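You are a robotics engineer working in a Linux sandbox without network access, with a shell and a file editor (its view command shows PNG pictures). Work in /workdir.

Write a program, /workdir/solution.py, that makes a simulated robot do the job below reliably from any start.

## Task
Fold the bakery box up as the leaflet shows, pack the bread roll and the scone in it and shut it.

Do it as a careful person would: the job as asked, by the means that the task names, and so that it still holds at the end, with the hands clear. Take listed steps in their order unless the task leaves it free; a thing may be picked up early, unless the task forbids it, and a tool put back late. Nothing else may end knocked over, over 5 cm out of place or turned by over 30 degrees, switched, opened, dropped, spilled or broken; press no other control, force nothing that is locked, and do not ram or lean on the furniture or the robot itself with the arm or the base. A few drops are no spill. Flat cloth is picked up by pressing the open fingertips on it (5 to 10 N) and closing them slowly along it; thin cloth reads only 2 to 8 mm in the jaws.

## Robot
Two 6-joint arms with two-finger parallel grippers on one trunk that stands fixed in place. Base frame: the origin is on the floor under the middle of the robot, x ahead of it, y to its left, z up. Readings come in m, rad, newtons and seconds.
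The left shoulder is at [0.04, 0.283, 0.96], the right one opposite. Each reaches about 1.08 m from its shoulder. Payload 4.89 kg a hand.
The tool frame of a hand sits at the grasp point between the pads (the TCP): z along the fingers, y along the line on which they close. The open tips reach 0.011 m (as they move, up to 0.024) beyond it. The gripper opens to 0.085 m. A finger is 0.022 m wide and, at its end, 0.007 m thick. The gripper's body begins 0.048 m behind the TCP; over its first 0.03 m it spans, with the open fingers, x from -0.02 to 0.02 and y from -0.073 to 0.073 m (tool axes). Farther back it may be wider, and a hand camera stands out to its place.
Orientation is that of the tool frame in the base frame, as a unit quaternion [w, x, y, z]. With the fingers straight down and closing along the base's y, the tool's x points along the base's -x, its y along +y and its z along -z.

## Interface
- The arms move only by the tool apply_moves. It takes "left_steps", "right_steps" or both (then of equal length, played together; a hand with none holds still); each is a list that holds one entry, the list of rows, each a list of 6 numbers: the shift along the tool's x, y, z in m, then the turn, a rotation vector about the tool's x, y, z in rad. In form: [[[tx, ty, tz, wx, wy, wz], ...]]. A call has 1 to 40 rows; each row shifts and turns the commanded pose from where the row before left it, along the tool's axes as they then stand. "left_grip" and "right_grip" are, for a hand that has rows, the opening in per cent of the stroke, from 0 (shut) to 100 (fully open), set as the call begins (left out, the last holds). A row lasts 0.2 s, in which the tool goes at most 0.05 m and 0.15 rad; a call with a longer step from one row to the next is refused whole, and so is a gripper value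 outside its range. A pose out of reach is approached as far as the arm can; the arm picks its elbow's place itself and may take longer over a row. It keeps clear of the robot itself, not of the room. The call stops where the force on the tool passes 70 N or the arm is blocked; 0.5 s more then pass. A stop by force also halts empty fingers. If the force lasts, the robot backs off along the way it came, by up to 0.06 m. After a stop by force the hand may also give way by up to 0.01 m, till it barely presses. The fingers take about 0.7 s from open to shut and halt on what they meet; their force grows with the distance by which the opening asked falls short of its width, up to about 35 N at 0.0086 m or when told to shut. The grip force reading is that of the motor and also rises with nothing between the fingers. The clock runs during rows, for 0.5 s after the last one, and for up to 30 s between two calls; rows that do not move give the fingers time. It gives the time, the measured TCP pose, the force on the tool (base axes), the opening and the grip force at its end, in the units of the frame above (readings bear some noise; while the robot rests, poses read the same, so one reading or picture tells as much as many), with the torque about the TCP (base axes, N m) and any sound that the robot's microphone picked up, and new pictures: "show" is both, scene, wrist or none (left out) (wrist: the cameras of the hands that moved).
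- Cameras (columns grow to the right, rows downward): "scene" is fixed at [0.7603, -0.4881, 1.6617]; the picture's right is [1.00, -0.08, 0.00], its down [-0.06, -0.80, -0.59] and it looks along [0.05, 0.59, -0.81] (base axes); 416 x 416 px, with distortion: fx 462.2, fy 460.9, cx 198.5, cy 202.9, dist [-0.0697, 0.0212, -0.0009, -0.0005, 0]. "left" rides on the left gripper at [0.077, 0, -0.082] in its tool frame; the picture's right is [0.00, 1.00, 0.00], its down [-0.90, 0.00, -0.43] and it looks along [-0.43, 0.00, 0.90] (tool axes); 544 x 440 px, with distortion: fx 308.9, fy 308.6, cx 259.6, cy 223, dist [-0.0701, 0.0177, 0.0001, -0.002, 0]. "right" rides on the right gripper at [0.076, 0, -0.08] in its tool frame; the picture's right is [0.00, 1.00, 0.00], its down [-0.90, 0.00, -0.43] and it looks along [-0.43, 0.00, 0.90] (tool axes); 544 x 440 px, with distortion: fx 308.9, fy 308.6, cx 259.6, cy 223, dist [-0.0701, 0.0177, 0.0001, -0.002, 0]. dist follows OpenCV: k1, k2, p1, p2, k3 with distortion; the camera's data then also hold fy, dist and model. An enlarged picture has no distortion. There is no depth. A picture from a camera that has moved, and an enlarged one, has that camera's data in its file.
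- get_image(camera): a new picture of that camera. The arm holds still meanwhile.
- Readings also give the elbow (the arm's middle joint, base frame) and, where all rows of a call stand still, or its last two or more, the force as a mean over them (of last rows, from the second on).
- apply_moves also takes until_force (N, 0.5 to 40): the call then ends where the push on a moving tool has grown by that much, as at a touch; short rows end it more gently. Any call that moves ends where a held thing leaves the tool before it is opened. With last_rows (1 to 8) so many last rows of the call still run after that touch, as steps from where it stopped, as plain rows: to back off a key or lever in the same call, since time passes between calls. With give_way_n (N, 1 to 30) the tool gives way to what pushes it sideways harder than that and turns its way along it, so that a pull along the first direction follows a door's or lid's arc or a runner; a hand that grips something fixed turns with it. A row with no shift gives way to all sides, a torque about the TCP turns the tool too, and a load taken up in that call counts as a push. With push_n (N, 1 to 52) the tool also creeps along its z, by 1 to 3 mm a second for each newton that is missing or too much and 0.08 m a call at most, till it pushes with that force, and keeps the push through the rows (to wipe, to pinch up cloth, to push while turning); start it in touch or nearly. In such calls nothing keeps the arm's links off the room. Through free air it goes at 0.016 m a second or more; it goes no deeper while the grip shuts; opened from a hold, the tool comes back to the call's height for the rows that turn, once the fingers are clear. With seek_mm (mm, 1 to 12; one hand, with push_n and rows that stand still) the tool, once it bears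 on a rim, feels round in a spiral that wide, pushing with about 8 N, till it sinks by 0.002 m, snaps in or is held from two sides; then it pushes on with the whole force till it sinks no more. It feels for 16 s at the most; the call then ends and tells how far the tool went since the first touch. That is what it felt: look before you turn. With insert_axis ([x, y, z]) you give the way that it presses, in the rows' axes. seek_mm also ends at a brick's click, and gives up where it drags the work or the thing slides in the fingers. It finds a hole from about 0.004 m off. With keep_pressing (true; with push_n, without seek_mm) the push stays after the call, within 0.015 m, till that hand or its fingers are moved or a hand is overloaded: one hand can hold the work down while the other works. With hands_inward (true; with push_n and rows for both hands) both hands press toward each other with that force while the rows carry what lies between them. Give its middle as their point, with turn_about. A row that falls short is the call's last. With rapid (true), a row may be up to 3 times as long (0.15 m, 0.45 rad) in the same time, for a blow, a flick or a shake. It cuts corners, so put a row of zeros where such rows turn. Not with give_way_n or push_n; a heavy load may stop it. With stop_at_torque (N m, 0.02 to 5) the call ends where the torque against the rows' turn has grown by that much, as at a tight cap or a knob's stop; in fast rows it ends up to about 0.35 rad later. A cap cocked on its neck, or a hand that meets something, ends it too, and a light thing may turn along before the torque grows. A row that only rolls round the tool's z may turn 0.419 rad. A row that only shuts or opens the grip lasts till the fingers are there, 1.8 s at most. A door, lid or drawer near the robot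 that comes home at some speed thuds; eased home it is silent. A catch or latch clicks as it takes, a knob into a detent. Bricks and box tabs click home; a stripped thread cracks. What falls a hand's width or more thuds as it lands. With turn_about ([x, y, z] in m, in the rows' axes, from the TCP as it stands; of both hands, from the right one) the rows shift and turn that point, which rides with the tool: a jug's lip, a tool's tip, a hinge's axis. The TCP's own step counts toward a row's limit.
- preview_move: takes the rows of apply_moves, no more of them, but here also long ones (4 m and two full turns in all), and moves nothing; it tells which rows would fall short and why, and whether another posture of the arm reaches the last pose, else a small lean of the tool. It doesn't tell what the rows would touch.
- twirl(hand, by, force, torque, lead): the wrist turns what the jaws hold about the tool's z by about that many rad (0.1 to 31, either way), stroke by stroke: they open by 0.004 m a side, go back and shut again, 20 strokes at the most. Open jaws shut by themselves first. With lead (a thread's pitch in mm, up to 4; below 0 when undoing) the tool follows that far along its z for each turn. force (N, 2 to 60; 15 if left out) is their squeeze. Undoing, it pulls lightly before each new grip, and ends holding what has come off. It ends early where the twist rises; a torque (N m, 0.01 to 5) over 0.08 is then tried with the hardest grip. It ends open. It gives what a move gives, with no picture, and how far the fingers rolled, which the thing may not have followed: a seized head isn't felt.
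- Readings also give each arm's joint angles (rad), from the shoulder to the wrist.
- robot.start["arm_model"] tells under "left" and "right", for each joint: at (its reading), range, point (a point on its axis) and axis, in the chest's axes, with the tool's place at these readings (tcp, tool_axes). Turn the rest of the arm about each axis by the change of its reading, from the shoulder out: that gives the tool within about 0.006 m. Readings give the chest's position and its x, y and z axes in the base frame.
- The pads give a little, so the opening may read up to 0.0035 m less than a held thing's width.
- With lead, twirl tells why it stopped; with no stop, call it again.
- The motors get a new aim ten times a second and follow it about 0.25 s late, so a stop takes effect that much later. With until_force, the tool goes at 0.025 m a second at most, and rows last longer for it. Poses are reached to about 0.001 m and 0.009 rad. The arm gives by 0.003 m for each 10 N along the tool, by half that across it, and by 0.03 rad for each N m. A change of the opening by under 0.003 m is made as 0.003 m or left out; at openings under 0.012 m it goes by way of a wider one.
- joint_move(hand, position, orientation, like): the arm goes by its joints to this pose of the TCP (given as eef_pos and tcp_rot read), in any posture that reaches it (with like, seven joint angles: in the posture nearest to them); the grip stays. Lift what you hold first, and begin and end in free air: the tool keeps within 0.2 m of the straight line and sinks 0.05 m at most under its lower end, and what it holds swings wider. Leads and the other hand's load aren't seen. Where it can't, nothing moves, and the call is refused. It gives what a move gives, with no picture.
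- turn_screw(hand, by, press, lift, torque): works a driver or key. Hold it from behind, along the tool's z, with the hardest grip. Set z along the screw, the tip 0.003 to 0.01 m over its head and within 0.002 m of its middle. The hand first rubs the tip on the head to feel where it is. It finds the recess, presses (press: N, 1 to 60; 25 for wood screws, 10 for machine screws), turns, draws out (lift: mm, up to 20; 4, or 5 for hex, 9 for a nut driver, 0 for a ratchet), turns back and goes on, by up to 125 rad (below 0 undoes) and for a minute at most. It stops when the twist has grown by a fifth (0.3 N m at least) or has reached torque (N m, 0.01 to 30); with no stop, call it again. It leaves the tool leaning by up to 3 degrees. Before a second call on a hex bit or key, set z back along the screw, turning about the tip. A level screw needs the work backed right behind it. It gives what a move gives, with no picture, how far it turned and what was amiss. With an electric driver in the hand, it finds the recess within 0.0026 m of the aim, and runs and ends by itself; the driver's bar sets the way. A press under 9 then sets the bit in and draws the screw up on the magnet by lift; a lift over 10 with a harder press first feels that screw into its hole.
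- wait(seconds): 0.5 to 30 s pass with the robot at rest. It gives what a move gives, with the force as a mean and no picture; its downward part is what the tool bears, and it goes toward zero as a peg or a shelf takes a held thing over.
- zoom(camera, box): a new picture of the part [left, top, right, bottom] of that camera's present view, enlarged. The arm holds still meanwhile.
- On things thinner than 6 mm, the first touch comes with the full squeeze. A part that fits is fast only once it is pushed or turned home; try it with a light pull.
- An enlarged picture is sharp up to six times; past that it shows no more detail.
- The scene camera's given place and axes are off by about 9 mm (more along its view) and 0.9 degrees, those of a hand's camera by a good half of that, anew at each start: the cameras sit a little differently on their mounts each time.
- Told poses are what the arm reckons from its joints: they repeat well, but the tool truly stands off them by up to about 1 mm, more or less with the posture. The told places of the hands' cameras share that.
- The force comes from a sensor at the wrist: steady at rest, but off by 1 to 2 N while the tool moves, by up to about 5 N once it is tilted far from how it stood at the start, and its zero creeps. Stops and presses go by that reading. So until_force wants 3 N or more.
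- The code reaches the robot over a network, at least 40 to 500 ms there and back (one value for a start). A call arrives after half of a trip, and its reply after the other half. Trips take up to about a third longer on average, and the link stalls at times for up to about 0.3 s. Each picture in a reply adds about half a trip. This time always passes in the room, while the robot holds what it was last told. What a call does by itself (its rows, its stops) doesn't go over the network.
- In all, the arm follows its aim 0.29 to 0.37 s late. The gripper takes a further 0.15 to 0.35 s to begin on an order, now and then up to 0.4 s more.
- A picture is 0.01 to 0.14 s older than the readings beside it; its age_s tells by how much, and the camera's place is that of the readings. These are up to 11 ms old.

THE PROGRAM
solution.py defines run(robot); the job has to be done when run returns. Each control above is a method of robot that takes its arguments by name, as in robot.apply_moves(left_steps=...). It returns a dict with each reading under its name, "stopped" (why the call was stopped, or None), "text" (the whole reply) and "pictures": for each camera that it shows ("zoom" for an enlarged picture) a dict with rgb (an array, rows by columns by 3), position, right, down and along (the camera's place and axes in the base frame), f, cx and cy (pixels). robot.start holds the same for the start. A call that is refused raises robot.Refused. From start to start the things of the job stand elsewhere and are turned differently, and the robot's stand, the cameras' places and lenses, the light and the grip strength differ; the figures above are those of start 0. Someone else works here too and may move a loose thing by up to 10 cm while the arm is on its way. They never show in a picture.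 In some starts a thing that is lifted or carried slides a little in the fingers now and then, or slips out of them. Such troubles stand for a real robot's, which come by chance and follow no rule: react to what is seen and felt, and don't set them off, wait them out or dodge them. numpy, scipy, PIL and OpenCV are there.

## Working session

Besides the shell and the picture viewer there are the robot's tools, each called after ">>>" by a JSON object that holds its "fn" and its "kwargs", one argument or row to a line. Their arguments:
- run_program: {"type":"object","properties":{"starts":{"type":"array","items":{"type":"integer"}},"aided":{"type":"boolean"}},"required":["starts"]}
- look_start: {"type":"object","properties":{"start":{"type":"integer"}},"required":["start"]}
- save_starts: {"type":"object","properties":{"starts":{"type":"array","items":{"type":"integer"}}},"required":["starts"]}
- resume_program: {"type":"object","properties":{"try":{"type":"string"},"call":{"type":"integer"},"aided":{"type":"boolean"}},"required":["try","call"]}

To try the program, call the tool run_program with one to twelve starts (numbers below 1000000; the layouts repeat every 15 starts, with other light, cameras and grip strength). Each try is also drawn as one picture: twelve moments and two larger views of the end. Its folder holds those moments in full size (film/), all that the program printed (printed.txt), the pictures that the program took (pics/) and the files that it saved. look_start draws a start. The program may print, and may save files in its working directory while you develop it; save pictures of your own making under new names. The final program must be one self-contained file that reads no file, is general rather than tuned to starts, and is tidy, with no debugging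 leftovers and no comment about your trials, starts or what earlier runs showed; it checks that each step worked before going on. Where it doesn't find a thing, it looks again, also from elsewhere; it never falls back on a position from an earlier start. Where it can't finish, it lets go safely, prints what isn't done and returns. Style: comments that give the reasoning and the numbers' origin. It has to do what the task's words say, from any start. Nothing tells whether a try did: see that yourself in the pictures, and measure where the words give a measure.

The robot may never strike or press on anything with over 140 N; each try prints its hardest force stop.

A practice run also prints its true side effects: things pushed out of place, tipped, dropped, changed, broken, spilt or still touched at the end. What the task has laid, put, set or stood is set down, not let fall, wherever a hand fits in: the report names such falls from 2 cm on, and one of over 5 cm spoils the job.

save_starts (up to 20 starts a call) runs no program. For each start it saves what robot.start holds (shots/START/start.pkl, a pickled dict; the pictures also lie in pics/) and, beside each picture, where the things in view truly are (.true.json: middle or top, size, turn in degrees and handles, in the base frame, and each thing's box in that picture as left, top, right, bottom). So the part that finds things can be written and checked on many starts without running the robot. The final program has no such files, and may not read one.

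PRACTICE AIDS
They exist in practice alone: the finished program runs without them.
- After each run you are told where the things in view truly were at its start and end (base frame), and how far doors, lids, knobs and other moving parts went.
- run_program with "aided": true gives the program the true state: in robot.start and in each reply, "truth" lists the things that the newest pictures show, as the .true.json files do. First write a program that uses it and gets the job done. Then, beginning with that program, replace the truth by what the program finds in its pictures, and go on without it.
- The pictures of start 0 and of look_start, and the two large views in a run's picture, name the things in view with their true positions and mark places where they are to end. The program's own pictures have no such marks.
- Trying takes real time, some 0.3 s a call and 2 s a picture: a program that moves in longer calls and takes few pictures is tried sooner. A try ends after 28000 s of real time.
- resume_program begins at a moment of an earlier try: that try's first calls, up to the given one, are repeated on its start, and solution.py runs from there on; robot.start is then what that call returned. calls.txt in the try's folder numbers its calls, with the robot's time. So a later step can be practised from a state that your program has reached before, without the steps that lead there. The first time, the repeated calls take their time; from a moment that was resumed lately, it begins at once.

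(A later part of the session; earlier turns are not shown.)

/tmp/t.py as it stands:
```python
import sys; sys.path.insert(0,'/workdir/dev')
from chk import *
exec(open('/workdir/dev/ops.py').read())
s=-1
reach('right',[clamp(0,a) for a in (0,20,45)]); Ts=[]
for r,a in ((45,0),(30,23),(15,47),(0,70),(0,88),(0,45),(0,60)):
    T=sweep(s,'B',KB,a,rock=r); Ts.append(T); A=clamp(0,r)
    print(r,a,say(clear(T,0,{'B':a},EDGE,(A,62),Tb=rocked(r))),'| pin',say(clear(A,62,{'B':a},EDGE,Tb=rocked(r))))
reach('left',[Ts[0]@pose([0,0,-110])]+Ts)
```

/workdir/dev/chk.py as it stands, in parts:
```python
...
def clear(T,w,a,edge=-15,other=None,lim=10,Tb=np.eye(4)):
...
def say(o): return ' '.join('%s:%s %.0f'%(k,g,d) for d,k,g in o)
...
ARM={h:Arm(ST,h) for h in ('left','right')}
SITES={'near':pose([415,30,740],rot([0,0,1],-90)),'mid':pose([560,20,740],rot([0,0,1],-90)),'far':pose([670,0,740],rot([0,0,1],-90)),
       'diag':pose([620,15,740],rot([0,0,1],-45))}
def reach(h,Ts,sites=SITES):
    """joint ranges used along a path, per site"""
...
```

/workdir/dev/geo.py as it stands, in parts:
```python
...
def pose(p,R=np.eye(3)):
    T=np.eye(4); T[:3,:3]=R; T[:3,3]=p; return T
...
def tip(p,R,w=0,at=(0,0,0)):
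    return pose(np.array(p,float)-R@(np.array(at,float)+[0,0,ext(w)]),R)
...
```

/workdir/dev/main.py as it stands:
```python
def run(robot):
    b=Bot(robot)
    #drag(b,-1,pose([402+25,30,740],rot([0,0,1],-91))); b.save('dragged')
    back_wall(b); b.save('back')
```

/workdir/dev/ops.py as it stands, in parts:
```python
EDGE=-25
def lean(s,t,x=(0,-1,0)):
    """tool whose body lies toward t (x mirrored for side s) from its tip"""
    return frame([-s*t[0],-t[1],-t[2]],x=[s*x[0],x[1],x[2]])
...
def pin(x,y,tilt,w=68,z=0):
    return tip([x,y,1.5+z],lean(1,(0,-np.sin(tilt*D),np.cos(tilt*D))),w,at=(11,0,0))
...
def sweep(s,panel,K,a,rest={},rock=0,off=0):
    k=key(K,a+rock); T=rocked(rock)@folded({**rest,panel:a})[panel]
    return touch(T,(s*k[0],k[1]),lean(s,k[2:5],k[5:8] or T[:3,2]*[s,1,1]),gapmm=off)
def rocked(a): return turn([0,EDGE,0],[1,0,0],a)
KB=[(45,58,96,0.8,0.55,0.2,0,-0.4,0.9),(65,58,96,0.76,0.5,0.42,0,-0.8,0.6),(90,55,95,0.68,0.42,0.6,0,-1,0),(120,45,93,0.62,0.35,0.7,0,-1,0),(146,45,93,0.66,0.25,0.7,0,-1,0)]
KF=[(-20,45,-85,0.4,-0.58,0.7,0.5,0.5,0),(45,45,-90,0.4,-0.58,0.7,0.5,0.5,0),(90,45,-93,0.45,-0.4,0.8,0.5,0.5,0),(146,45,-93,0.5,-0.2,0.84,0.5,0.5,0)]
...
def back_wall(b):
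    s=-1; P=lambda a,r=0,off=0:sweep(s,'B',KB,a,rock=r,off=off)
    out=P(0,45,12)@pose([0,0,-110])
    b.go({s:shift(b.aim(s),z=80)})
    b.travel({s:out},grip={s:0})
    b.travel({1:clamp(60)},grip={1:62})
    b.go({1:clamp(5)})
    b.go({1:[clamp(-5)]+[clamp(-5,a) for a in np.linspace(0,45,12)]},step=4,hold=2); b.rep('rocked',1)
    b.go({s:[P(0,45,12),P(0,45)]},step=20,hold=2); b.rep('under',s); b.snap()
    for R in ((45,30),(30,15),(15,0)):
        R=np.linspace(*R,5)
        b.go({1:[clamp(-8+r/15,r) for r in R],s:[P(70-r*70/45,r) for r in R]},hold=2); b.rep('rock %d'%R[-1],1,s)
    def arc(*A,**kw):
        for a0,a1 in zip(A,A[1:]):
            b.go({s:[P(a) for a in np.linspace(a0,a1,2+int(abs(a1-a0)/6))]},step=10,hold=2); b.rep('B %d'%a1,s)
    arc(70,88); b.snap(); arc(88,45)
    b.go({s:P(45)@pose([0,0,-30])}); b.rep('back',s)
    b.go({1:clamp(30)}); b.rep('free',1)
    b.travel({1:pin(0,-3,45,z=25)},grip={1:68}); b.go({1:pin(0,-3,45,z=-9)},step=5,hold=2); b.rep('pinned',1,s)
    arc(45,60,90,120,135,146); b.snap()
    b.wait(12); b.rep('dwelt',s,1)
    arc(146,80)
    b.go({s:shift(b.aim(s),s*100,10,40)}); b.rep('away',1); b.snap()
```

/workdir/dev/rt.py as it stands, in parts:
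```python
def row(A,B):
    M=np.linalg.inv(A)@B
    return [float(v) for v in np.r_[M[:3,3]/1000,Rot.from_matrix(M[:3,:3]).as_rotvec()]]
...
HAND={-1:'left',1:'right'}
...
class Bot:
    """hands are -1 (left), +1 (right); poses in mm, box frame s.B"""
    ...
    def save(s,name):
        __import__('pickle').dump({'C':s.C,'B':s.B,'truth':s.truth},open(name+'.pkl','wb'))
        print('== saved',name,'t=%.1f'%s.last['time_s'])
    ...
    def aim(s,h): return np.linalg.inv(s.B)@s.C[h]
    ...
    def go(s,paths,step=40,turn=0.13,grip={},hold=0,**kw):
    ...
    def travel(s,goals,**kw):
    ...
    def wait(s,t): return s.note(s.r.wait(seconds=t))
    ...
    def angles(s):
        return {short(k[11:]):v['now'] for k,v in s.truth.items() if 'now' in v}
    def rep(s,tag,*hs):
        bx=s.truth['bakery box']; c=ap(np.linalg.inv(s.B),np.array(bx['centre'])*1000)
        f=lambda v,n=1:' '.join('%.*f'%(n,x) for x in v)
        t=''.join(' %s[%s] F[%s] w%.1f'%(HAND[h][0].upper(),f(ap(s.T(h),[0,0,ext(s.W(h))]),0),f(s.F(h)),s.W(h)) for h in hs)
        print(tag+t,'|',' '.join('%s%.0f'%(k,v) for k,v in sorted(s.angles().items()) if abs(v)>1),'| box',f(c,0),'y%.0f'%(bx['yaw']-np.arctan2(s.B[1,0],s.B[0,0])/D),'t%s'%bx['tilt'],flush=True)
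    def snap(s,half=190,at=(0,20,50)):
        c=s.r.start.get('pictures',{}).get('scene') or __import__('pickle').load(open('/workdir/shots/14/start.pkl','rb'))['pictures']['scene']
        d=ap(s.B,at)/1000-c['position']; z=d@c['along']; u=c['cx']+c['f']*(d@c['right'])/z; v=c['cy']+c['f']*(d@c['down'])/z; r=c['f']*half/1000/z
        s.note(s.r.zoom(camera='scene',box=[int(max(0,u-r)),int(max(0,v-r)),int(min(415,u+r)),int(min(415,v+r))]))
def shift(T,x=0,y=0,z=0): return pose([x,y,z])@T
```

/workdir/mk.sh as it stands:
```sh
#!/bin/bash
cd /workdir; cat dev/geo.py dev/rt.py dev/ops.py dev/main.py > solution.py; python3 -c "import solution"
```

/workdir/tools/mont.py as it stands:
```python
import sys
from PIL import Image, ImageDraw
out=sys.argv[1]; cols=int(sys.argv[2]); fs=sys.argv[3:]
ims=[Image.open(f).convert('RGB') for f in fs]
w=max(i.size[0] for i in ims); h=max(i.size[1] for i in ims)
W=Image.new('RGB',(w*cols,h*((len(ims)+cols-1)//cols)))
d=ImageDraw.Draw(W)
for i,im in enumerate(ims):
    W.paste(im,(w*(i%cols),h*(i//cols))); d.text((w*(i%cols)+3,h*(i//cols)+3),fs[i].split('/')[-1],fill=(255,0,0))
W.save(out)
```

```bash
cd /workdir; python3 - <<'EOF'
s=open('/workdir/dev/ops.py').read()
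s=s.replace("KB=[(45,58,96,0.8,0.55,0.2,0,-0.4,0.9),(65,58,96,0.76,0.5,0.42,0,-0.8,0.6),(90,55,95,0.68,0.42,0.6,0,-1,0),","KB=[(45,45,91,0.71,0.48,0.5,0,-0.7,0.7),(65,45,93,0.71,0.46,0.52,0,-0.9,0.4),(90,45,93,0.68,0.4,0.6,0,-1,0),")
s=s.replace("P(0,45,12)","P(0,45,20)").replace("P(0,45)]","P(0,45,9)]").replace("arc(70,88); b.snap(); arc(88,45)","arc(70,82); b.wait(5); b.snap(); arc(82,55)").replace("b.go({s:P(45)@pose([0,0,-30])})","b.go({s:P(45,0,14)})").replace("arc(45,60,90","arc(55,70,90")
open('/workdir/dev/ops.py','w').write(s)
EOF
./mk.sh
sed -i 's/(0,88),(0,45)/(0,82),(0,45)/; s/pose(\[0,0,-110\])\]+Ts/pose([0,0,0])]+Ts); reach("left",[Ts[0],Ts[0]@pose([0,0,-60]),Ts[0]@pose([0,0,-110])]/' /tmp/t.py; python3 /tmp/t.py
```

```text
   near ok  err0 q1 30..45 q2 30..48 q3 125..135 q4 165..230 q5 73..103 q6 121..123 wristz 115
   mid  ok  err0 q1 22..31 q2 37..49 q3 108..123 q4 153..220 q5 72..93 q6 111..114 wristz 113
   far  ok  err0 q1 17..23 q2 43..51 q3 92..112 q4 142..211 q5 71..87 q6 106..109 wristz 113
   diag ok  err0 q1 11..19 q2 42..47 q3 84..114 q4 121..189 q5 49..72 q6 58..63 wristz 121
45 0 llw:body -13 lid:coup- -10 lbe:knuck+ -2 B:pad+ -0 tuck:coup- 3 | pin base:pad- 1 F:pad- 2
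30 23 llw:body -13 lid:mid- -5 B:pad- 0 lbe:knuck+ 0 tuck:coup- 2 | pin base:pad- 1 F:pad- 2
15 47 llw:body -7 B:pad- 0 lid:mid- 0 lbe:knuck+ 5 tuck:coup- 7 | pin base:pad+ 1 F:pad- 2
0 70 llw:body 0 B:pad- 0 lid:pad- 2 lbe:knuck+ 8 | pin base:pad- 1 TABLE:pad+ 2 F:pad- 2
0 82 B:pad- 0 lid:pad- 2 llw:pad+ 9 | pin lid:coup+ -2 B:mid+ 0 base:pad- 1 TABLE:pad+ 2 F:pad- 2 rlw:coup+ 7
0 45 llw:body -13 lid:coup- -10 lbe:knuck+ -2 B:pad+ -0 tuck:coup- 3 TABLE:pad+ 9 | pin base:pad- 1 TABLE:pad+ 2 F:pad- 2
0 60 llw:body -9 lid:mid- -1 B:pad- 0 lbe:knuck+ 4 tuck:coup- 5 | pin base:pad- 1 TABLE:pad+ 2 F:pad- 2
   near ok  err0 q1 2..3 q2 33..41 q3 104..111 q4 98..111 q5 43..44 q6 -18..3 wristz 105
   mid  ok  err0 q1 2..3 q2 47..54 q3 75..84 q4 85..98 q5 43..44 q6 -17..4 wristz 105
   far  ok  err0 q1 3..4 q2 60..69 q3 43..57 q4 71..85 q5 42..44 q6 -16..5 wristz 105
   diag ok  err0 q1 -5..-2 q2 40..47 q3 114..117 q4 169..175 q5 31..37 q6 45..69 wristz 105
   near ok  err0 q1 -6..2 q2 31..33 q3 98..108 q4 81..98 q5 43..48 q6 -5..3 wristz 158
   mid  ok  err0 q1 -4..3 q2 47..48 q3 67..80 q4 69..85 q5 43..47 q6 -3..4 wristz 158
   far  ok  err0 q1 -2..4 q2 62..68 q3 29..50 q4 52..71 q5 42..46 q6 -1..5 wristz 158
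   diag ok  err0 q1 -14..-4 q2 26..40 q3 117..122 q4 142..169 q5 30..31 q6 48..69 wristz 158
```

>>> {"fn": "resume_program", "kwargs": {
  "try": "runs/018_start14",
  "call": 10,
  "aided": true
}}

```text
start 14: the program ran to its end; ended at 90 s after 29 calls; force stops 0; side effects: rollbox is still touched; picture: runs/021_start14/film.png
truly, at the start (base frame, m): bakery box middle [0.537, 0.013, 0.741], turned -83.0 degrees; bread roll middle [0.679, -0.282, 0.768], turned -90.0 degrees; bakery box inside top [0.541, 0.014, 0.742], turned -83.0 degrees; scone middle [0.679, -0.378, 0.768], turned -90.0 degrees; bakery box left wall top middle [0.521, 0.149, 0.741], turned to -0.0 degrees (shut 90.0, open 0.0); bakery box left outer wall middle [0.524, 0.12, 0.741], turned to -0.0 degrees (shut 90.0, open 0.0); bakery box left inner wall middle [0.517, 0.178, 0.741], turned to -0.0 degrees (shut 90.0, open 0.0); bakery box left back ear middle [0.601, 0.122, 0.741], turned to 0.0 degrees (shut 90.0, open 0.0); bakery box left front ear middle [0.45, 0.104, 0.741], turned to -0.0 degrees (shut 90.0, open 0.0); bakery box back wall middle [0.615, 0.022, 0.741], turned to -0.0 degrees (shut 90.0, open 0.0); bakery box left lid wing middle [0.681, 0.124, 0.741], turned to 0.0 degrees (shut 90.0, open 0.0); bakery box front wall middle [0.46, 0.004, 0.741], turned to 0.0 degrees (shut 90.0, open 0.0); bakery box lid middle [0.691, 0.032, 0.741], turned to -0.0 degrees (shut 90.0, open 0.0); bakery box right back ear middle [0.625, -0.078, 0.741], turned to 0.0 degrees (shut 90.0, open 0.0); bakery box right outer wall middle [0.55, -0.094, 0.741], turned to -0.0 degrees (shut 90.0, open 0.0); bakery box tuck flap middle [0.764, 0.041, 0.741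], turned to -0.0 degrees (shut 90.0, open 0.0)
truly, at the end (base frame, m): bakery box middle [0.426, 0.027, 0.741], turned -90.0 degrees; bread roll middle [0.679, -0.282, 0.768], turned -90.0 degrees; bakery box inside top [0.43, 0.027, 0.742], turned -90.0 degrees; scone middle [0.679, -0.378, 0.768], turned -90.0 degrees; bakery box back wall middle [0.482, 0.028, 0.768], turned to 79.0 degrees (shut 90.0, open 0.0); bakery box left lid wing middle [0.505, 0.12, 0.842], turned to 1.4 degrees (shut 90.0, open 0.0); bakery box front wall middle [0.348, 0.027, 0.741], turned to 0.1 degrees (shut 90.0, open 0.0); bakery box left back ear middle [0.482, 0.128, 0.766], turned to -1.2 degrees (shut 90.0, open 0.0); bakery box left outer wall middle [0.426, 0.135, 0.741], turned to 0.0 degrees (shut 90.0, open 0.0); bakery box right outer wall middle [0.426, -0.081, 0.741], turned to 0.0 degrees (shut 90.0, open 0.0); bakery box lid middle [0.505, 0.028, 0.841], turned to -10.1 degrees (shut 90.0, open 0.0); bakery box right back ear middle [0.483, -0.073, 0.766], turned to -1.2 degrees (shut 90.0, open 0.0); bakery box left front ear middle [0.349, 0.128, 0.741], turned to 0.0 degrees (shut 90.0, open 0.0); bakery box right front ear middle [0.35, -0.073, 0.741], turned to 0.1 degrees (shut 90.0, open 0.0); bakery box left inner wall middle [0.426, 0.193, 0.741], turned to -0.0 degrees (shut 90.0, open 0.0); bakery box left wall top middle [0.426, 0.165, 0.741], turned to -0.0 degrees (shut 90.0, open 0.0)
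truly, parts that move: bakery box left wall top turns from 90 (shut) to 0 (open) degrees: -0 at the start, -0 to -0 on the way, -0 at the end; bakery box left outer wall turns from 90 (shut) to 0 (open) degrees: -0 at the start, -0 to -0 on the way, 0 at the end; bakery box left inner wall turns from 90 (shut) to 0 (open) degrees: -0 at the start, -0 to -0 on the way, -0 at the end; bakery box left back ear turns from 90 (shut) to 0 (open) degrees: 0 at the start, -3.1 to 0 on the way, -1.2 at the end; bakery box left front ear turns from 90 (shut) to 0 (open) degrees: -0 at the start, -0 to -0 on the way, 0 at the end; bakery box back wall turns from 90 (shut) to 0 (open) degrees: -0 at the start, -1.7 to 139 on the way, 79 at the end; bakery box left lid wing turns from 90 (shut) to 0 (open) degrees: 0 at the start, 0 to 1.9 on the way, 1.4 at the end; bakery box front wall turns from 90 (shut) to 0 (open) degrees: 0 at the start, 0 to 0.1 on the way, 0.1 at the end
rocked R[10 -19 14] F[-3.4 -9.0 11.9] w64.0 | B-2 | box 0 -8 19 y1 t42
under L[-45 71 68] F[-0.1 -1.7 -0.1] w0.0 | B3 lid1 llw2 | box 1 -8 19 y0 t42
rock 30 R[10 -15 13] F[-0.3 -8.9 15.2] w64.0 L[-45 75 65] F[0.5 -0.1 -0.6] w0.0 | B24 llw1 | box 1 -4 15 y0 t29
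rock 15 R[10 -12 9] F[-0.4 -5.8 17.1] w64.3 L[-45 78 51] F[0.2 -0.1 0.5] w0.0 | B48 llw1 | box 1 -1 8 y0 t14
rock 0 R[9 -9 4] F[-0.2 -1.3 18.3] w64.8 L[-45 77 37] F[-0.3 0.5 0.5] w0.0 | B70 llw1 | box 1 0 1 y0 t0
B 82 L[-45 68 41] F[0.3 0.5 0.1] w0.0 | B82 llw1 | box 1 0 1 y0 t0
B 55 L[-45 84 28] F[-0.0 -1.5 0.3] w0.0 | B56 llw1 | box 1 0 1 y0 t0
back L[-45 98 11] F[0.0 -2.1 0.7] w0.0 | B42 llw1 | box 1 0 1 y0 t0
   !! stopped in row 1 (right hand): the held thing left the tool; the commanded pose is now the measured one
free R[10 -10 35] F[-0.1 -0.0 -0.2] w61.2 | B42 llw1 | box 1 -1 1 y1 t0
pinned R[-0 5 9] F[1.3 1.0 21.9] w69.6 L[-45 97 11] F[0.4 -1.8 0.7] w0.0 | B42 llw1 | box 1 -2 1 y1 t0
B 70 L[-45 76 36] F[0.1 -0.9 -0.8] w0.0 | B68 llw1 | box 1 -2 1 y1 t0
B 90 L[-45 62 43] F[0.3 0.4 -0.6] w0.0 | B88 llw1 | box 1 -2 1 y1 t0
B 120 L[-46 39 43] F[-0.2 0.9 0.2] w0.0 | B116 llw1 | box 1 -2 1 y1 t0
B 135 L[-45 30 38] F[1.0 2.9 1.1] w0.0 | B130 lid-9 llw1 | box 1 -2 1 y1 t0
B 146 L[-45 24 34] F[0.5 4.8 3.0] w0.0 | B138 lbe-2 lid-23 llw1 rbe-2 | box 1 -2 1 y1 t0
dwelt L[-45 23 34] F[0.4 3.9 3.0] w0.0 R[-0 5 9] F[0.7 0.5 22.3] w69.6 | B139 lbe-3 lid-24 llw1 rbe-3 | box 1 -2 1 y1 t0
B 80 L[-45 69 41] F[0.1 -1.8 0.6] w0.0 | B79 lbe-1 lid-10 llw1 rbe-1 | box 1 -2 1 y1 t0
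away R[-0 5 9] F[2.0 -0.3 22.5] w69.6 | B79 lbe-1 lid-10 llw1 rbe-1 | box 1 -2 1 y1 t0
== saved back t=89.8
```

```bash
cd /workdir; python3 tools/mont.py /tmp/m.png 4 runs/021_start14/pics/*zoom.png; tail -4 runs/021_start14/calls.txt
```

```text
36 84.5 s wait
37 88.4 s apply_moves
38 89.8 s apply_moves
39 89.9 s zoom
```

View /tmp/m.png

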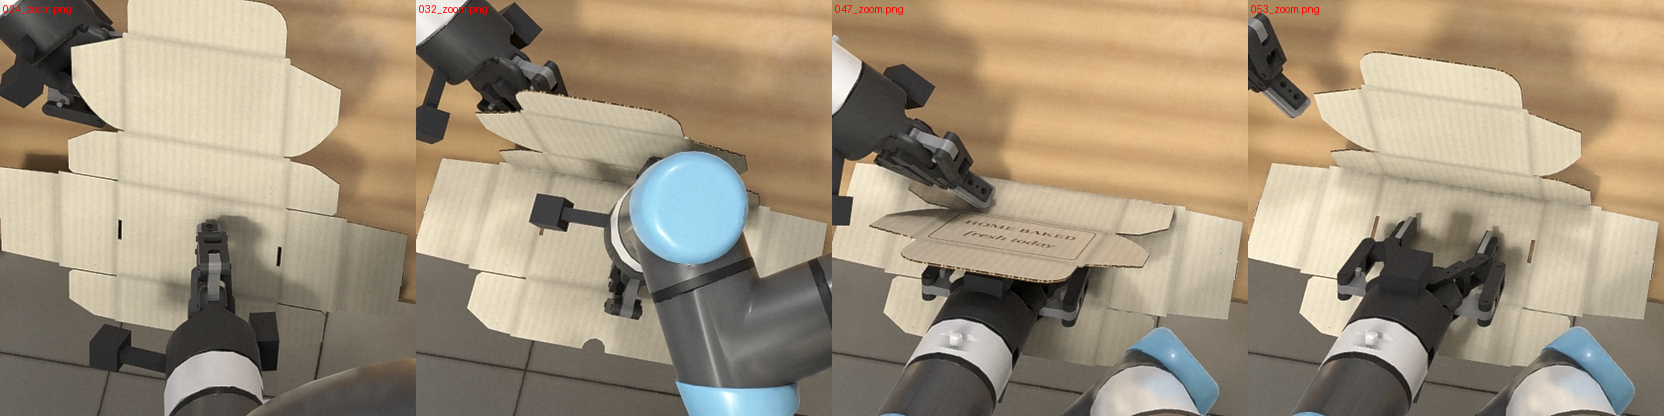

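```bash
cd /workdir
cat >> dev/ops.py <<'EOF'
def arc(b,s,P,*A,tag='',step=10,d=8):
    for a0,a1 in zip(A,A[1:]):
        b.go({s:[P(a) for a in np.linspace(a0,a1,2+int(abs(a1-a0)/d))]},step=step,hold=2); b.rep('%s %d'%(tag,a1),s)
KF=[(-25,50,-82,0.45,-0.55,0.7,0.5,0.5,0),(45,50,-88,0.45,-0.55,0.7,0.5,0.5,0),(90,50,-93,0.5,-0.4,0.77,0.5,0.5,0),(146,50,-93,0.6,-0.2,0.77,0.5,0.5,0)]
pinB=lambda z:pin(42,10,10,50,z)
def pinC(s,z): return tip([s*48,-5,1.5+z],lean(s,(0.26,0,0.966),(-1,0,0)) ,36,at=(-11,0,0))
def front_wall(b):
    s=-1; P=lambda a:sweep(s,'F',KF,a)
    b.go({1:pin(0,-3,45,z=15)}); b.go({1:pinB(15)},grip={1:50}); b.go({1:pinB(-9)},step=5,hold=1)
    b.go({s:shift(b.aim(s),0,0,50)})
    out=shift(P(-25),-20,-60,0)
    b.travel({s:shift(out,z=120)}); b.go({s:[out,P(-25)]}); b.rep('under',s,1)
    arc(b,s,P,-25,0,45,90,135,150,tag='F'); b.snap(); b.wait(12); b.rep('dwelt',s)
    arc(b,s,P,150,70); b.go({s:shift(b.aim(s),-20,-20,70)})
KE={'fe':[(0,108,-66,0.3,-0.28,0.91,0,-1,0),(160,108,-66,0.35,-0.2,0.91,0,-1,0)],
    'be':[(0,108,66,0.72,0.2,0.66,0,-1,0),(45,108,66,0.72,0.1,0.68,0,-1,0),(90,108,66,0.6,-0.15,0.78,0,-1,0),(160,108,66,0.42,-0.3,0.85,0,-1,0)]}
def ears(b,s):
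    n='lr'[s>0]; st=b.angles(); st={k:st[k] for k in 'FB'}
    for e in ('be','fe'):
        P=lambda a,off=0:sweep(s,n+e,KE[e],a,st,off=off)
        b.go({s:shift(b.aim(s),z=max(0,110-b.aim(s)[2,3]))})
        out=P(0,12)@pose([0,0,-70])
        b.travel({s:shift(out,z=120-out[2,3])},grip={s:0}); b.go({s:[out,P(0,12),P(0)]})
        arc(b,s,P,0,90,152,tag=n+e); 
        if s<0: b.snap()
        b.wait(5); b.rep('dwelt',s); arc(b,s,P,152,65)
        b.go({s:P(65)@pose([0,0,-70])})
def hold_base(b,s):
    b.go({s:shift(b.aim(s),z=max(0,110-b.aim(s)[2,3]))})
    b.travel({s:pinC(s,90)},grip={s:36}); b.go({s:pinC(s,5)}); b.go({s:pinC(s,-9)},step=5,hold=1); b.rep('held',s)
EOF
cat > dev/main.py <<'EOF'
def run(robot):
    b=Bot(robot)
    front_wall(b); b.save('front')
    hold_base(b,1); ears(b,-1)
    b.go({1:pinC(1,90)}); b.go({1:shift(b.aim(1),110,-20,20)})
    hold_base(b,-1); ears(b,1); b.snap(); b.save('ears')
EOF
./mk.sh; cp runs/021_start14/back.pkl dev/state.pkl
cat > /tmp/t.py <<'EOF'
import sys; sys.path.insert(0,'/workdir/dev')
from chk import *
exec(open('/workdir/dev/ops.py').read())
s=-1; A=pinB(0)
for a in (-25,0,45,90,120,150):
    T=sweep(s,'F',KF,a); st={'B':82,'lid':-10,'F':a}; print(a,say(clear(T,0,st,EDGE,other=(A,50))),'| pin',say(clear(A,50,st)))
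reach('left',[sweep(s,'F',KF,a) for a in range(-25,151,14)]); reach('right',[A])
for s in (-1,1):
  n='lr'[s>0]; A=pinC(-s,0); st={'B':82,'F':82,'lid':-10}
  if s>0: st.update(lfe=85,lbe=85)
  print('pin',say(clear(A,36,st))); reach('right' if s<0 else 'left',[A])
  for e in ('be','fe'):
    Ts=[]
    for a in (0,30,60,90,120,152):
        T=sweep(s,n+e,KE[e],a,st); Ts.append(T)
        if s>0: print(e,a,say(clear(T,0,{**st,n+e:a},EDGE,other=(A,36))))
    st[n+e]=85
    reach('left' if s<0 else 'right',Ts)
EOF
python3 /tmp/t.py
```

```text
-25 F:pad+ -4 lfe:back- 5 | pin base:pad- 0 TABLE:pad- 2 row:pad- 6
0 F:pad- -4 lfe:back- 1 | pin base:pad- 0 TABLE:pad- 2 row:pad- 6
45 F:back+ -1 | pin base:pad- 0 TABLE:pad- 2 row:pad- 6
90 F:pad+ 1 | pin base:pad- 0 TABLE:pad- 2 row:pad- 6
120 F:pad+ 1 HAND:mid+/coup+ 30 | pin base:pad- 0 TABLE:pad- 2 row:pad- 6
150 F:pad- 0 HAND:mid+/coup+ 19 | pin base:pad- 0 TABLE:pad- 2 row:pad- 6 F:pad- 9
   near BAD err0 q1 9..29 q2 28..64 q3 151..158 q4 201..261 q5 56..83 q6 -124..-101 wristz 92
   mid  ok  err0 q1 8..19 q2 31..52 q3 130..142 q4 183..234 q5 56..75 q6 -126..-109 wristz 92
   far  ok  err0 q1 8..16 q2 37..52 q3 111..127 q4 172..218 q5 56..74 q6 -126..-110 wristz 92
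   diag ok  err0 q1 25..44 q2 37..51 q3 115..125 q4 195..203 q5 90..123 q6 -70..-54 wristz 92
   near ok  err0 q1 36..36 q2 30..30 q3 120..120 q4 158..158 q5 96..96 q6 36..36 wristz 164
   mid  ok  err0 q1 27..27 q2 38..38 q3 103..103 q4 150..150 q5 95..95 q6 27..27 wristz 164
   far  ok  err0 q1 22..22 q2 45..45 q3 89..89 q4 143..143 q5 94..94 q6 21..21 wristz 164
   diag ok  err0 q1 23..23 q2 45..45 q3 90..90 q4 144..144 q5 86..86 q6 -22..-22 wristz 164
pin base:pad- 0 F:mid- 0 TABLE:pad+ 2 rlw:coup+ 2 lid:coup+ 2 B:mid+ 4 rfe:mid- 7 rbe:mid+ 8
   near ok  err0 q1 29..29 q2 27..27 q3 126..126 q4 160..160 q5 77..77 q6 119..119 wristz 164
   mid  ok  err0 q1 21..21 q2 36..36 q3 108..108 q4 149..149 q5 76..76 q6 112..112 wristz 164
   far  ok  err0 q1 16..16 q2 43..43 q3 92..92 q4 139..139 q5 76..76 q6 107..107 wristz 164
   diag ok  err0 q1 19..19 q2 46..46 q3 82..82 q4 122..122 q5 77..77 q6 63..63 wristz 164
   near ok  err0 q1 -6..14 q2 26..30 q3 126..145 q4 134..196 q5 45..69 q6 -20..23 wristz 124
   mid  ok  err0 q1 -4..11 q2 35..42 q3 101..123 q4 123..181 q5 44..68 q6 -17..20 wristz 124
   far  ok  err0 q1 -1..11 q2 42..52 q3 79..104 q4 113..169 q5 44..67 q6 -14..20 wristz 124
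   diag ok  err0 q1 -3..23 q2 38..42 q3 120..133 q4 189..210 q5 48..95 q6 47..70 wristz 124
   near ok  err0 q1 14..19 q2 21..23 q3 146..156 q4 187..200 q5 75..78 q6 19..24 wristz 166
   mid  ok  err0 q1 11..15 q2 27..30 q3 126..137 q4 173..184 q5 73..76 q6 16..19 wristz 166
   far  ok  err0 q1 10..14 q2 34..38 q3 108..119 q4 163..173 q5 73..76 q6 16..19 wristz 166
   diag ok  err0 q1 27..33 q2 32..35 q3 118..125 q4 176..179 q5 95..102 q6 73..78 wristz 166
pin base:pad- 0 F:mid+ 0 TABLE:pad- 2 llw:coup- 2 lid:coup- 2 B:mid- 4 lfe:mid+ 7 lbe:mid- 7
   near ok  err0 q1 22..22 q2 24..24 q3 132..132 q4 162..162 q5 76..76 q6 112..112 wristz 164
   mid  ok  err0 q1 17..17 q2 34..34 q3 111..111 q4 150..150 q5 76..76 q6 108..108 wristz 164
   far  ok  err0 q1 16..16 q2 43..43 q3 92..92 q4 139..139 q5 76..76 q6 107..107 wristz 164
   diag ok  err0 q1 21..21 q2 37..37 q3 109..109 q4 160..160 q5 84..84 q6 157..157 wristz 164
be 0 rbe:pad+ 0 rlw:coup+ 6 TABLE:pad- 7 row:pad- 10
be 30 rbe:pad+ 0 rlw:mid+ 6 row:back- 9
be 60 rbe:pad+ 1
be 90 rbe:back+ 0
be 120 rbe:pad+ 0 HAND:coup+/cam 35
be 152 rbe:pad+ 0 HAND:coup+/cam 15
   near ok  err0 q1 2..23 q2 30..33 q3 124..140 q4 142..195 q5 43..73 q6 -10..31 wristz 124
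   mid  ok  err0 q1 0..15 q2 36..43 q3 100..120 q4 127..180 q5 44..69 q6 -12..24 wristz 124
   far  ok  err0 q1 -1..11 q2 42..52 q3 79..104 q4 113..169 q5 44..67 q6 -14..20 wristz 124
   diag BAD err90 q1 9..12 q2 47..91 q3 2..86 q4 42..133 q5 55..61 q6 -50..-29 wristz 54
fe 0 rfe:pad+ 0
fe 30 rfe:pad+ 0
fe 60 rfe:back+ 0
fe 90 rfe:back+ 0 HAND:coup+/cam 33
fe 120 rfe:back+ 0 HAND:coup+/cam 20
fe 152 rfe:pad+ 0 HAND:coup+/cam 6 F:knuck- 7
   near ok  err0 q1 24..28 q2 24..25 q3 139..149 q4 185..197 q5 78..82 q6 29..33 wristz 165
   mid  ok  err0 q1 16..19 q2 29..32 q3 122..133 q4 172..183 q5 75..78 q6 21..24 wristz 165
   far  ok  err0 q1 10..14 q2 34..38 q3 108..119 q4 163..173 q5 73..76 q6 16..19 wristz 165
   diag ok  err0 q1 7..12 q2 38..41 q3 93..102 q4 134..142 q5 66..66 q6 -35..-31 wristz 165
```

```bash
cd /workdir; python3 - <<'EOF'
s=open('/workdir/dev/ops.py').read()
s=s.replace("lean(s,(0.26,0,0.966),(-1,0,0)) ,36,at=(-11,0,0))","lean(s,(0.26,0,0.966),(1,0,0)),28,at=(11,0,0))").replace("tip([s*48,-5,","tip([s*55,-3,").replace("grip={s:36}","grip={s:28}")
open('/workdir/dev/ops.py','w').write(s)
EOF
./mk.sh
```

```text
(no output)
```

>>> {"fn": "resume_program", "kwargs": {
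  "try": "runs/021_start14",
  "call": 39,
  "aided": true
}}

```text
start 14: the program crashed; ended at 103 s after 6 calls; force stops 0; side effects: rollbox is still touched; picture: runs/022_start14/film.png
truly, at the start (base frame, m): bakery box middle [0.537, 0.013, 0.741], turned -83.0 degrees; bread roll middle [0.679, -0.282, 0.768], turned -90.0 degrees; bakery box inside top [0.541, 0.014, 0.742], turned -83.0 degrees; scone middle [0.679, -0.378, 0.768], turned -90.0 degrees; bakery box left wall top middle [0.521, 0.149, 0.741], turned to -0.0 degrees (shut 90.0, open 0.0); bakery box left outer wall middle [0.524, 0.12, 0.741], turned to -0.0 degrees (shut 90.0, open 0.0); bakery box left inner wall middle [0.517, 0.178, 0.741], turned to -0.0 degrees (shut 90.0, open 0.0); bakery box left back ear middle [0.601, 0.122, 0.741], turned to 0.0 degrees (shut 90.0, open 0.0); bakery box left front ear middle [0.45, 0.104, 0.741], turned to -0.0 degrees (shut 90.0, open 0.0); bakery box back wall middle [0.615, 0.022, 0.741], turned to -0.0 degrees (shut 90.0, open 0.0); bakery box left lid wing middle [0.681, 0.124, 0.741], turned to 0.0 degrees (shut 90.0, open 0.0); bakery box front wall middle [0.46, 0.004, 0.741], turned to 0.0 degrees (shut 90.0, open 0.0); bakery box lid middle [0.691, 0.032, 0.741], turned to -0.0 degrees (shut 90.0, open 0.0); bakery box right back ear middle [0.625, -0.078, 0.741], turned to 0.0 degrees (shut 90.0, open 0.0); bakery box right outer wall middle [0.55, -0.094, 0.741], turned to -0.0 degrees (shut 90.0, open 0.0); bakery box tuck flap middle [0.764, 0.041, 0.741], turned to -0.0 degrees (shut 90.0, open 0.0)
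truly, at the end (base frame, m): bakery box middle [0.426, 0.027, 0.741], turned -90.0 degrees; bread roll middle [0.679, -0.282, 0.768], turned -90.0 degrees; bakery box inside top [0.43, 0.027, 0.742], turned -90.0 degrees; scone middle [0.679, -0.378, 0.768], turned -90.0 degrees; bakery box back wall middle [0.482, 0.027, 0.768], turned to 78.9 degrees (shut 90.0, open 0.0); bakery box right back ear middle [0.483, -0.073, 0.766], turned to -1.2 degrees (shut 90.0, open 0.0); bakery box right outer wall middle [0.426, -0.081, 0.741], turned to 0.0 degrees (shut 90.0, open 0.0); bakery box right wall top middle [0.426, -0.11, 0.741], turned to 0.0 degrees (shut 90.0, open 0.0); bakery box lid middle [0.506, 0.027, 0.84], turned to -10.1 degrees (shut 90.0, open 0.0); bakery box front wall middle [0.348, 0.027, 0.741], turned to 0.1 degrees (shut 90.0, open 0.0); bakery box right lid wing middle [0.506, -0.065, 0.842], turned to 0.0 degrees (shut 90.0, open 0.0); bakery box right front ear middle [0.35, -0.074, 0.741], turned to 0.1 degrees (shut 90.0, open 0.0); bakery box left front ear middle [0.349, 0.127, 0.741], turned to 0.0 degrees (shut 90.0, open 0.0); bakery box right inner wall middle [0.426, -0.139, 0.741], turned to -0.0 degrees (shut 90.0, open 0.0); bakery box left back ear middle [0.482, 0.128, 0.766], turned to -1.2 degrees (shut 90.0, open 0.0); bakery box left outer wall middle [0.426, 0.135, 0.741], turned to 0.0 degrees (shut 90.0, open 0.0)
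truly, parts that move: bakery box left wall top turns from 90 (shut) to 0 (open) degrees: -0 at the start, -0 to -0 on the way, -0 at the end; bakery box left outer wall turns from 90 (shut) to 0 (open) degrees: -0 at the start, -0 to -0 on the way, 0 at the end; bakery box left inner wall turns from 90 (shut) to 0 (open) degrees: -0 at the start, -0 to -0 on the way, -0 at the end; bakery box left back ear turns from 90 (shut) to 0 (open) degrees: 0 at the start, -3.1 to 0 on the way, -1.2 at the end; bakery box left front ear turns from 90 (shut) to 0 (open) degrees: -0 at the start, -0 to -0 on the way, 0 at the end; bakery box back wall turns from 90 (shut) to 0 (open) degrees: -0 at the start, -1.7 to 139 on the way, 78.9 at the end; bakery box left lid wing turns from 90 (shut) to 0 (open) degrees: 0 at the start, 0 to 1.9 on the way, 1.4 at the end; bakery box front wall turns from 90 (shut) to 0 (open) degrees: 0 at the start, 0 to 0.1 on the way, 0.1 at the end
   !! stopped in row 1 (right hand): the held thing left the tool; the commanded pose is now the measured one
   travel: bad ik -1 [ 0.471  0.523  2.862  4.213  1.406 -1.805] 27.413960707770094
   OFF -1 49.3 0.473 ["left hand out of reach, approached as far as the arm can: row 20 (row 20: the arm would meet the robot's body; short by 0.008 m and 0.087 rad)"]
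off
```

```bash
cd /workdir; python3 - <<'EOF'
s=open('/workdir/dev/ops.py').read()
i=s.index("KF=[(-25"); j=s.index("\n",i)
s=s[:i]+"KF=[(0,45,-86,0.15,-0.55,0.82,0,-1,0),(45,45,-88,0.2,-0.55,0.8,0,-1,0),(90,50,-93,0.4,-0.4,0.82,0,-1,0),(146,52,-93,0.7,-0.2,0.68,0,-1,0)]"+s[j:]
s=s.replace("""    out=shift(P(-25),-20,-60,0)
    b.travel({s:shift(out,z=120)}); b.go({s:[out,P(-25)]}); b.rep('under',s,1)
    arc(b,s,P,-25,0,45,90,135,150,tag='F')""","""    b.travel({s:shift(P(0),0,-36,70)}); b.go({s:[shift(P(0),0,-36,-30),shift(P(0),0,0,-30)]}); b.rep('under',s,1)
    b.go({s:P(0)},step=8,hold=2); b.rep('up',s)
    arc(b,s,P,0,45,90,135,150,tag='F')""")
s=s.replace("arc(b,s,P,150,70); b.go({s:shift(b.aim(s),-20,-20,70)})","arc(b,s,P,150,70); b.go({s:shift(b.aim(s),0,-15,60)})")
open('/workdir/dev/ops.py','w').write(s)
EOF
./mk.sh
cat > /tmp/t.py <<'EOF'
import sys; sys.path.insert(0,'/workdir/dev')
from chk import *
exec(open('/workdir/dev/ops.py').read())
s=-1; A=pinB(0); P=lambda a:sweep(s,'F',KF,a)
Ts=[shift(P(0),0,-36,70),shift(P(0),0,-36,-30),shift(P(0),0,0,-30)]
for T in Ts: print(say(clear(T,0,{'B':82},EDGE)))
for a in (0,45,90,120,150):
    T=sweep(s,'F',KF,a); st={'B':82,'lid':-10,'F':a}; print(a,say(clear(T,0,st,EDGE,other=(A,50))))
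reach('left',Ts+[sweep(s,'F',KF,a) for a in range(0,151,14)])
EOF
sed -i "s/pose(\[415,30,740\]/pose([427,30,740]/" dev/chk.py; python3 /tmp/t.py
```

```text
Traceback (most recent call last):
  File "/tmp/t.py", line 5, in <module>
    Ts=[shift(P(0),0,-36,70),shift(P(0),0,-36,-30),shift(P(0),0,0,-30)]
        ^^^^^
NameError: name 'shift' is not defined
```

>>> {"fn": "resume_program", "kwargs": {
  "try": "runs/021_start14",
  "call": 39,
  "aided": true
}}

```text
start 14: the program crashed; ended at 103 s after 7 calls; force stops 0; side effects: rollbox is still touched; picture: runs/023_start14/film.png
truly, at the start (base frame, m): bakery box middle [0.537, 0.013, 0.741], turned -83.0 degrees; bread roll middle [0.679, -0.282, 0.768], turned -90.0 degrees; bakery box inside top [0.541, 0.014, 0.742], turned -83.0 degrees; scone middle [0.679, -0.378, 0.768], turned -90.0 degrees; bakery box left wall top middle [0.521, 0.149, 0.741], turned to -0.0 degrees (shut 90.0, open 0.0); bakery box left outer wall middle [0.524, 0.12, 0.741], turned to -0.0 degrees (shut 90.0, open 0.0); bakery box left inner wall middle [0.517, 0.178, 0.741], turned to -0.0 degrees (shut 90.0, open 0.0); bakery box left back ear middle [0.601, 0.122, 0.741], turned to 0.0 degrees (shut 90.0, open 0.0); bakery box left front ear middle [0.45, 0.104, 0.741], turned to -0.0 degrees (shut 90.0, open 0.0); bakery box back wall middle [0.615, 0.022, 0.741], turned to -0.0 degrees (shut 90.0, open 0.0); bakery box left lid wing middle [0.681, 0.124, 0.741], turned to 0.0 degrees (shut 90.0, open 0.0); bakery box front wall middle [0.46, 0.004, 0.741], turned to 0.0 degrees (shut 90.0, open 0.0); bakery box lid middle [0.691, 0.032, 0.741], turned to -0.0 degrees (shut 90.0, open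 0.0); bakery box right back ear middle [0.625, -0.078, 0.741], turned to 0.0 degrees (shut 90.0, open 0.0); bakery box right outer wall middle [0.55, -0.094, 0.741], turned to -0.0 degrees (shut 90.0, open 0.0); bakery box tuck flap middle [0.764, 0.041, 0.741], turned to -0.0 degrees (shut 90.0, open 0.0)
truly, at the end (base frame, m): bakery box middle [0.426, 0.027, 0.741], turned -90.0 degrees; bread roll middle [0.679, -0.282, 0.768], turned -90.0 degrees; bakery box inside top [0.43, 0.028, 0.742], turned -90.0 degrees; scone middle [0.679, -0.378, 0.768], turned -90.0 degrees; bakery box back wall middle [0.482, 0.028, 0.768], turned to 78.9 degrees (shut 90.0, open 0.0); bakery box right back ear middle [0.483, -0.073, 0.766], turned to -1.2 degrees (shut 90.0, open 0.0); bakery box right outer wall middle [0.426, -0.08, 0.741], turned to 0.0 degrees (shut 90.0, open 0.0); bakery box left front ear middle [0.349, 0.128, 0.741], turned to 0.0 degrees (shut 90.0, open 0.0); bakery box front wall middle [0.348, 0.027, 0.741], turned to 0.1 degrees (shut 90.0, open 0.0); bakery box right wall top middle [0.426, -0.11, 0.741], turned to 0.0 degrees (shut 90.0, open 0.0); bakery box lid middle [0.505, 0.028, 0.841], turned to -10.1 degrees (shut 90.0, open 0.0); bakery box right lid wing middle [0.506, -0.065, 0.842], turned to 0.0 degrees (shut 90.0, open 0.0); bakery box right front ear middle [0.35, -0.073, 0.741], turned to 0.1 degrees (shut 90.0, open 0.0); bakery box right inner wall middle [0.426, -0.138, 0.741], turned to -0.0 degrees (shut 90.0, open 0.0); bakery box left back ear middle [0.482, 0.128, 0.766], turned to -1.2 degrees (shut 90.0, open 0.0); bakery box left outer wall middle [0.426, 0.135, 0.741], turned to 0.0 degrees (shut 90.0, open 0.0)
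truly, parts that move: bakery box left wall top turns from 90 (shut) to 0 (open) degrees: -0 at the start, -0 to -0 on the way, -0 at the end; bakery box left outer wall turns from 90 (shut) to 0 (open) degrees: -0 at the start, -0 to -0 on the way, 0 at the end; bakery box left inner wall turns from 90 (shut) to 0 (open) degrees: -0 at the start, -0 to -0 on the way, -0 at the end; bakery box left back ear turns from 90 (shut) to 0 (open) degrees: 0 at the start, -1.2 to 0 on the way, -1.2 at the end; bakery box left front ear turns from 90 (shut) to 0 (open) degrees: -0 at the start, -0 to -0 on the way, 0 at the end; bakery box back wall turns from 90 (shut) to 0 (open) degrees: -0 at the start, -0 to 79 on the way, 78.9 at the end; bakery box left lid wing turns from 90 (shut) to 0 (open) degrees: 0 at the start, 0 to 1.4 on the way, 1.4 at the end; bakery box front wall turns from 90 (shut) to 0 (open) degrees: 0 at the start, 0 to 0.1 on the way, 0.1 at the end
   !! stopped in row 1 (right hand): the held thing left the tool; the commanded pose is now the measured one
   OFF -1 65.1 0.003 ["left hand out of reach, approached as far as the arm can: row 2 (row 2: the arm would meet the robot's body; short by 0.021 m and 0.0 rad)"]
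off
```

```bash
cd /workdir; cat >> dev/geo.py <<'EOF'
def shift(T,x=0,y=0,z=0): return pose([x,y,z])@T
EOF
sed -i '/^def shift/d' dev/rt.py
cat > dev/main.py <<'EOF'
def run(robot):
    b=Bot(robot)
    first=True
    for s in (-1,):
      for x in (45,-20):
        for t in ((0,-0.5,0.86),(0.15,-0.55,0.82),(0.45,-0.5,0.74)):
          for xh in ((0,-1,0),(1,0,0),(-1,0,0)):
            out=''
            for y in (-80,-100,-120,-140):
                T=tip([s*x,y,-35],lean(s,t,xh)); M=tip([s*x,-60,60],lean(s,t,xh))
                P=[b.C[s],b.B@tip([s*x,0,120],lean(s,t,xh)),b.B@M,b.B@T]
                r=robot.preview_move(**{HAND[s]+'_steps':[[row(P[i],P[i+1]) for i in range(3)]]})
                if first: print(r); first=False
                out+=' | '+(r['text'][-70:].replace('\n',' ') if 'short' in r['text'] and 'would meet' in r['text'] else 'reach' if 'short by' in r['text'] else 'ok')
            print(s,x,t,xh,out)
EOF
./mk.sh; python3 /tmp/t.py; ls runs/023_start14/film
```

```text
F:knuck+ -5 lfe:knuck+ -3
0 F:back+ -4 HAND:coup-/cam 30
45 F:pad- -3 HAND:coup-/cam 29
90 F:pad+ 0
120 F:pad+ 1 HAND:mid-/coup+ 31
150 F:pad+ 1 lfe:back+ 10 HAND:back-/mid+ 30
   near ok  err0 q1 5..47 q2 21..48 q3 146..154 q4 203..227 q5 49..108 q6 18..46 wristz 95
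   mid  ok  err0 q1 5..34 q2 26..46 q3 132..140 q4 188..217 q5 49..100 q6 18..34 wristz 95
   far  ok  err0 q1 6..28 q2 32..48 q3 113..125 q4 177..205 q5 50..97 q6 19..29 wristz 95
   diag ok  err0 q1 25..47 q2 36..48 q3 103..127 q4 149..214 q5 89..124 q6 75..93 wristz 95
00_90s.png
01_90s.png
02_97s.png
03_97s.png
04_97s.png
05_97s.png
06_102s.png
07_102s.png
08_102s.png
09_102s.png
10_103s.png
11_103s.png
```

>>> {"fn": "resume_program", "kwargs": {
  "try": "runs/021_start14",
  "call": 39,
  "aided": true
}}

```text
start 14: the program ran to its end; ended at 98 s after 72 calls; force stops 0; side effects: rollbox is still touched; picture: runs/024_start14/film.png
truly, at the start (base frame, m): bakery box middle [0.537, 0.013, 0.741], turned -83.0 degrees; bread roll middle [0.679, -0.282, 0.768], turned -90.0 degrees; bakery box inside top [0.541, 0.014, 0.742], turned -83.0 degrees; scone middle [0.679, -0.378, 0.768], turned -90.0 degrees; bakery box left wall top middle [0.521, 0.149, 0.741], turned to -0.0 degrees (shut 90.0, open 0.0); bakery box left outer wall middle [0.524, 0.12, 0.741], turned to -0.0 degrees (shut 90.0, open 0.0); bakery box left inner wall middle [0.517, 0.178, 0.741], turned to -0.0 degrees (shut 90.0, open 0.0); bakery box left back ear middle [0.601, 0.122, 0.741], turned to 0.0 degrees (shut 90.0, open 0.0); bakery box left front ear middle [0.45, 0.104, 0.741], turned to -0.0 degrees (shut 90.0, open 0.0); bakery box back wall middle [0.615, 0.022, 0.741], turned to -0.0 degrees (shut 90.0, open 0.0); bakery box left lid wing middle [0.681, 0.124, 0.741], turned to 0.0 degrees (shut 90.0, open 0.0); bakery box front wall middle [0.46, 0.004, 0.741], turned to 0.0 degrees (shut 90.0, open 0.0); bakery box lid middle [0.691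, 0.032, 0.741], turned to -0.0 degrees (shut 90.0, open 0.0); bakery box right back ear middle [0.625, -0.078, 0.741], turned to 0.0 degrees (shut 90.0, open 0.0); bakery box right outer wall middle [0.55, -0.094, 0.741], turned to -0.0 degrees (shut 90.0, open 0.0); bakery box tuck flap middle [0.764, 0.041, 0.741], turned to -0.0 degrees (shut 90.0, open 0.0)
truly, at the end (base frame, m): bakery box middle [0.426, 0.027, 0.741], turned -90.0 degrees; bread roll middle [0.679, -0.282, 0.768], turned -90.0 degrees; bakery box inside top [0.43, 0.027, 0.742], turned -90.0 degrees; scone middle [0.679, -0.378, 0.768], turned -90.0 degrees; bakery box back wall middle [0.482, 0.028, 0.768], turned to 79.0 degrees (shut 90.0, open 0.0); bakery box left lid wing middle [0.505, 0.12, 0.842], turned to 1.4 degrees (shut 90.0, open 0.0); bakery box front wall middle [0.348, 0.027, 0.741], turned to 0.1 degrees (shut 90.0, open 0.0); bakery box left back ear middle [0.482, 0.128, 0.766], turned to -1.2 degrees (shut 90.0, open 0.0); bakery box left outer wall middle [0.426, 0.135, 0.741], turned to 0.0 degrees (shut 90.0, open 0.0); bakery box right outer wall middle [0.426, -0.081, 0.741], turned to 0.0 degrees (shut 90.0, open 0.0); bakery box lid middle [0.505, 0.028, 0.841], turned to -10.1 degrees (shut 90.0, open 0.0); bakery box right back ear middle [0.483, -0.073, 0.766], turned to -1.2 degrees (shut 90.0, open 0.0); bakery box left front ear middle [0.349, 0.128, 0.741], turned to 0.0 degrees (shut 90.0, open 0.0); bakery box right front ear middle [0.35, -0.073, 0.741], turned to 0.1 degrees (shut 90.0, open 0.0); bakery box left inner wall middle [0.426, 0.193, 0.741], turned to -0.0 degrees (shut 90.0, open 0.0); bakery box left wall top middle [0.426, 0.165, 0.741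], turned to -0.0 degrees (shut 90.0, open 0.0)
truly, parts that move: bakery box left wall top turns from 90 (shut) to 0 (open) degrees: -0 at the start, -0 to -0 on the way, -0 at the end; bakery box left outer wall turns from 90 (shut) to 0 (open) degrees: -0 at the start, -0 to -0 on the way, 0 at the end; bakery box left inner wall turns from 90 (shut) to 0 (open) degrees: -0 at the start, -0 to -0 on the way, -0 at the end; bakery box left back ear turns from 90 (shut) to 0 (open) degrees: 0 at the start, -1.2 to 0 on the way, -1.2 at the end; bakery box left front ear turns from 90 (shut) to 0 (open) degrees: -0 at the start, -0 to -0 on the way, 0 at the end; bakery box back wall turns from 90 (shut) to 0 (open) degrees: -0 at the start, -0 to 79 on the way, 79 at the end; bakery box left lid wing turns from 90 (shut) to 0 (open) degrees: 0 at the start, 0 to 1.4 on the way, 1.4 at the end; bakery box front wall turns from 90 (shut) to 0 (open) degrees: 0 at the start, 0 to 0.1 on the way, 0.1 at the end
lear posture reaches the last pose from here) | 0.053 m and 0.0 rad; no clear posture reaches the last pose from here) | 0.053 m and 0.0 rad; no clear posture reaches the last pose from here)
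-1 -20 (0, -0.5, 0.86) (-1, 0, 0)  | 0.066 m and 0.0 rad; no clear posture reaches the last pose from here) | 0.066 m and 0.0 rad; no clear posture reaches the last pose from here) | 0.066 m and 0.0 rad; no clear posture reaches the last pose from here) | 0.066 m and 0.0 rad; no clear posture reaches the last pose from here)
-1 -20 (0.15, -0.55, 0.82) (0, -1, 0)  | th the tool turned by [-0.297, 0.332, -0.262] rad about the base axes) | 031 m and 0.175 rad; no clear posture reaches the last pose from here) | 031 m and 0.175 rad; no clear posture reaches the last pose from here) | 031 m and 0.175 rad; no clear posture reaches the last pose from here)
-1 -20 (0.15, -0.55, 0.82) (1, 0, 0)  | 0.064 m and 0.0 rad; no clear posture reaches the last pose from here) | 0.064 m and 0.0 rad; no clear posture reaches the last pose from here) | 0.064 m and 0.0 rad; no clear posture reaches the last pose from here) | 0.064 m and 0.0 rad; no clear posture reaches the last pose from here)
-1 -20 (0.15, -0.55, 0.82) (-1, 0, 0)  | 0.062 m and 0.0 rad; no clear posture reaches the last pose from here) | 0.062 m and 0.0 rad; no clear posture reaches the last pose from here) | 0.062 m and 0.0 rad; no clear posture reaches the last pose from here) | 0.062 m and 0.0 rad; no clear posture reaches the last pose from here)
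-1 -20 (0.45, -0.5, 0.74) (0, -1, 0)  | s with the tool turned by [0.0, 0.227, -0.14] rad about the base axes) | s with the tool turned by [0.0, 0.227, -0.14] rad about the base axes) | s with the tool turned by [0.0, 0.227, -0.14] rad about the base axes) |  with the tool turned by [0.0, 0.454, -0.279] rad about the base axes)
-1 -20 (0.45, -0.5, 0.74) (1, 0, 0)  | with the tool turned by [0.14, 0.471, -0.192] rad about the base axes) | th the tool turned by [-0.209, 0.332, -0.349] rad about the base axes) | th the tool turned by [-0.209, 0.332, -0.349] rad about the base axes) | with the tool turned by [0.07, 0.227, -0.105] rad about the base axes)
-1 -20 (0.45, -0.5, 0.74) (-1, 0, 0)  | th the tool turned by [-0.209, 0.332, -0.349] rad about the base axes) | th the tool turned by [-0.209, 0.332, -0.349] rad about the base axes) | 0.046 m and 0.0 rad; no clear posture reaches the last pose from here) | with the tool turned by [-0.436, 0.0, -0.297] rad about the base axes)
```

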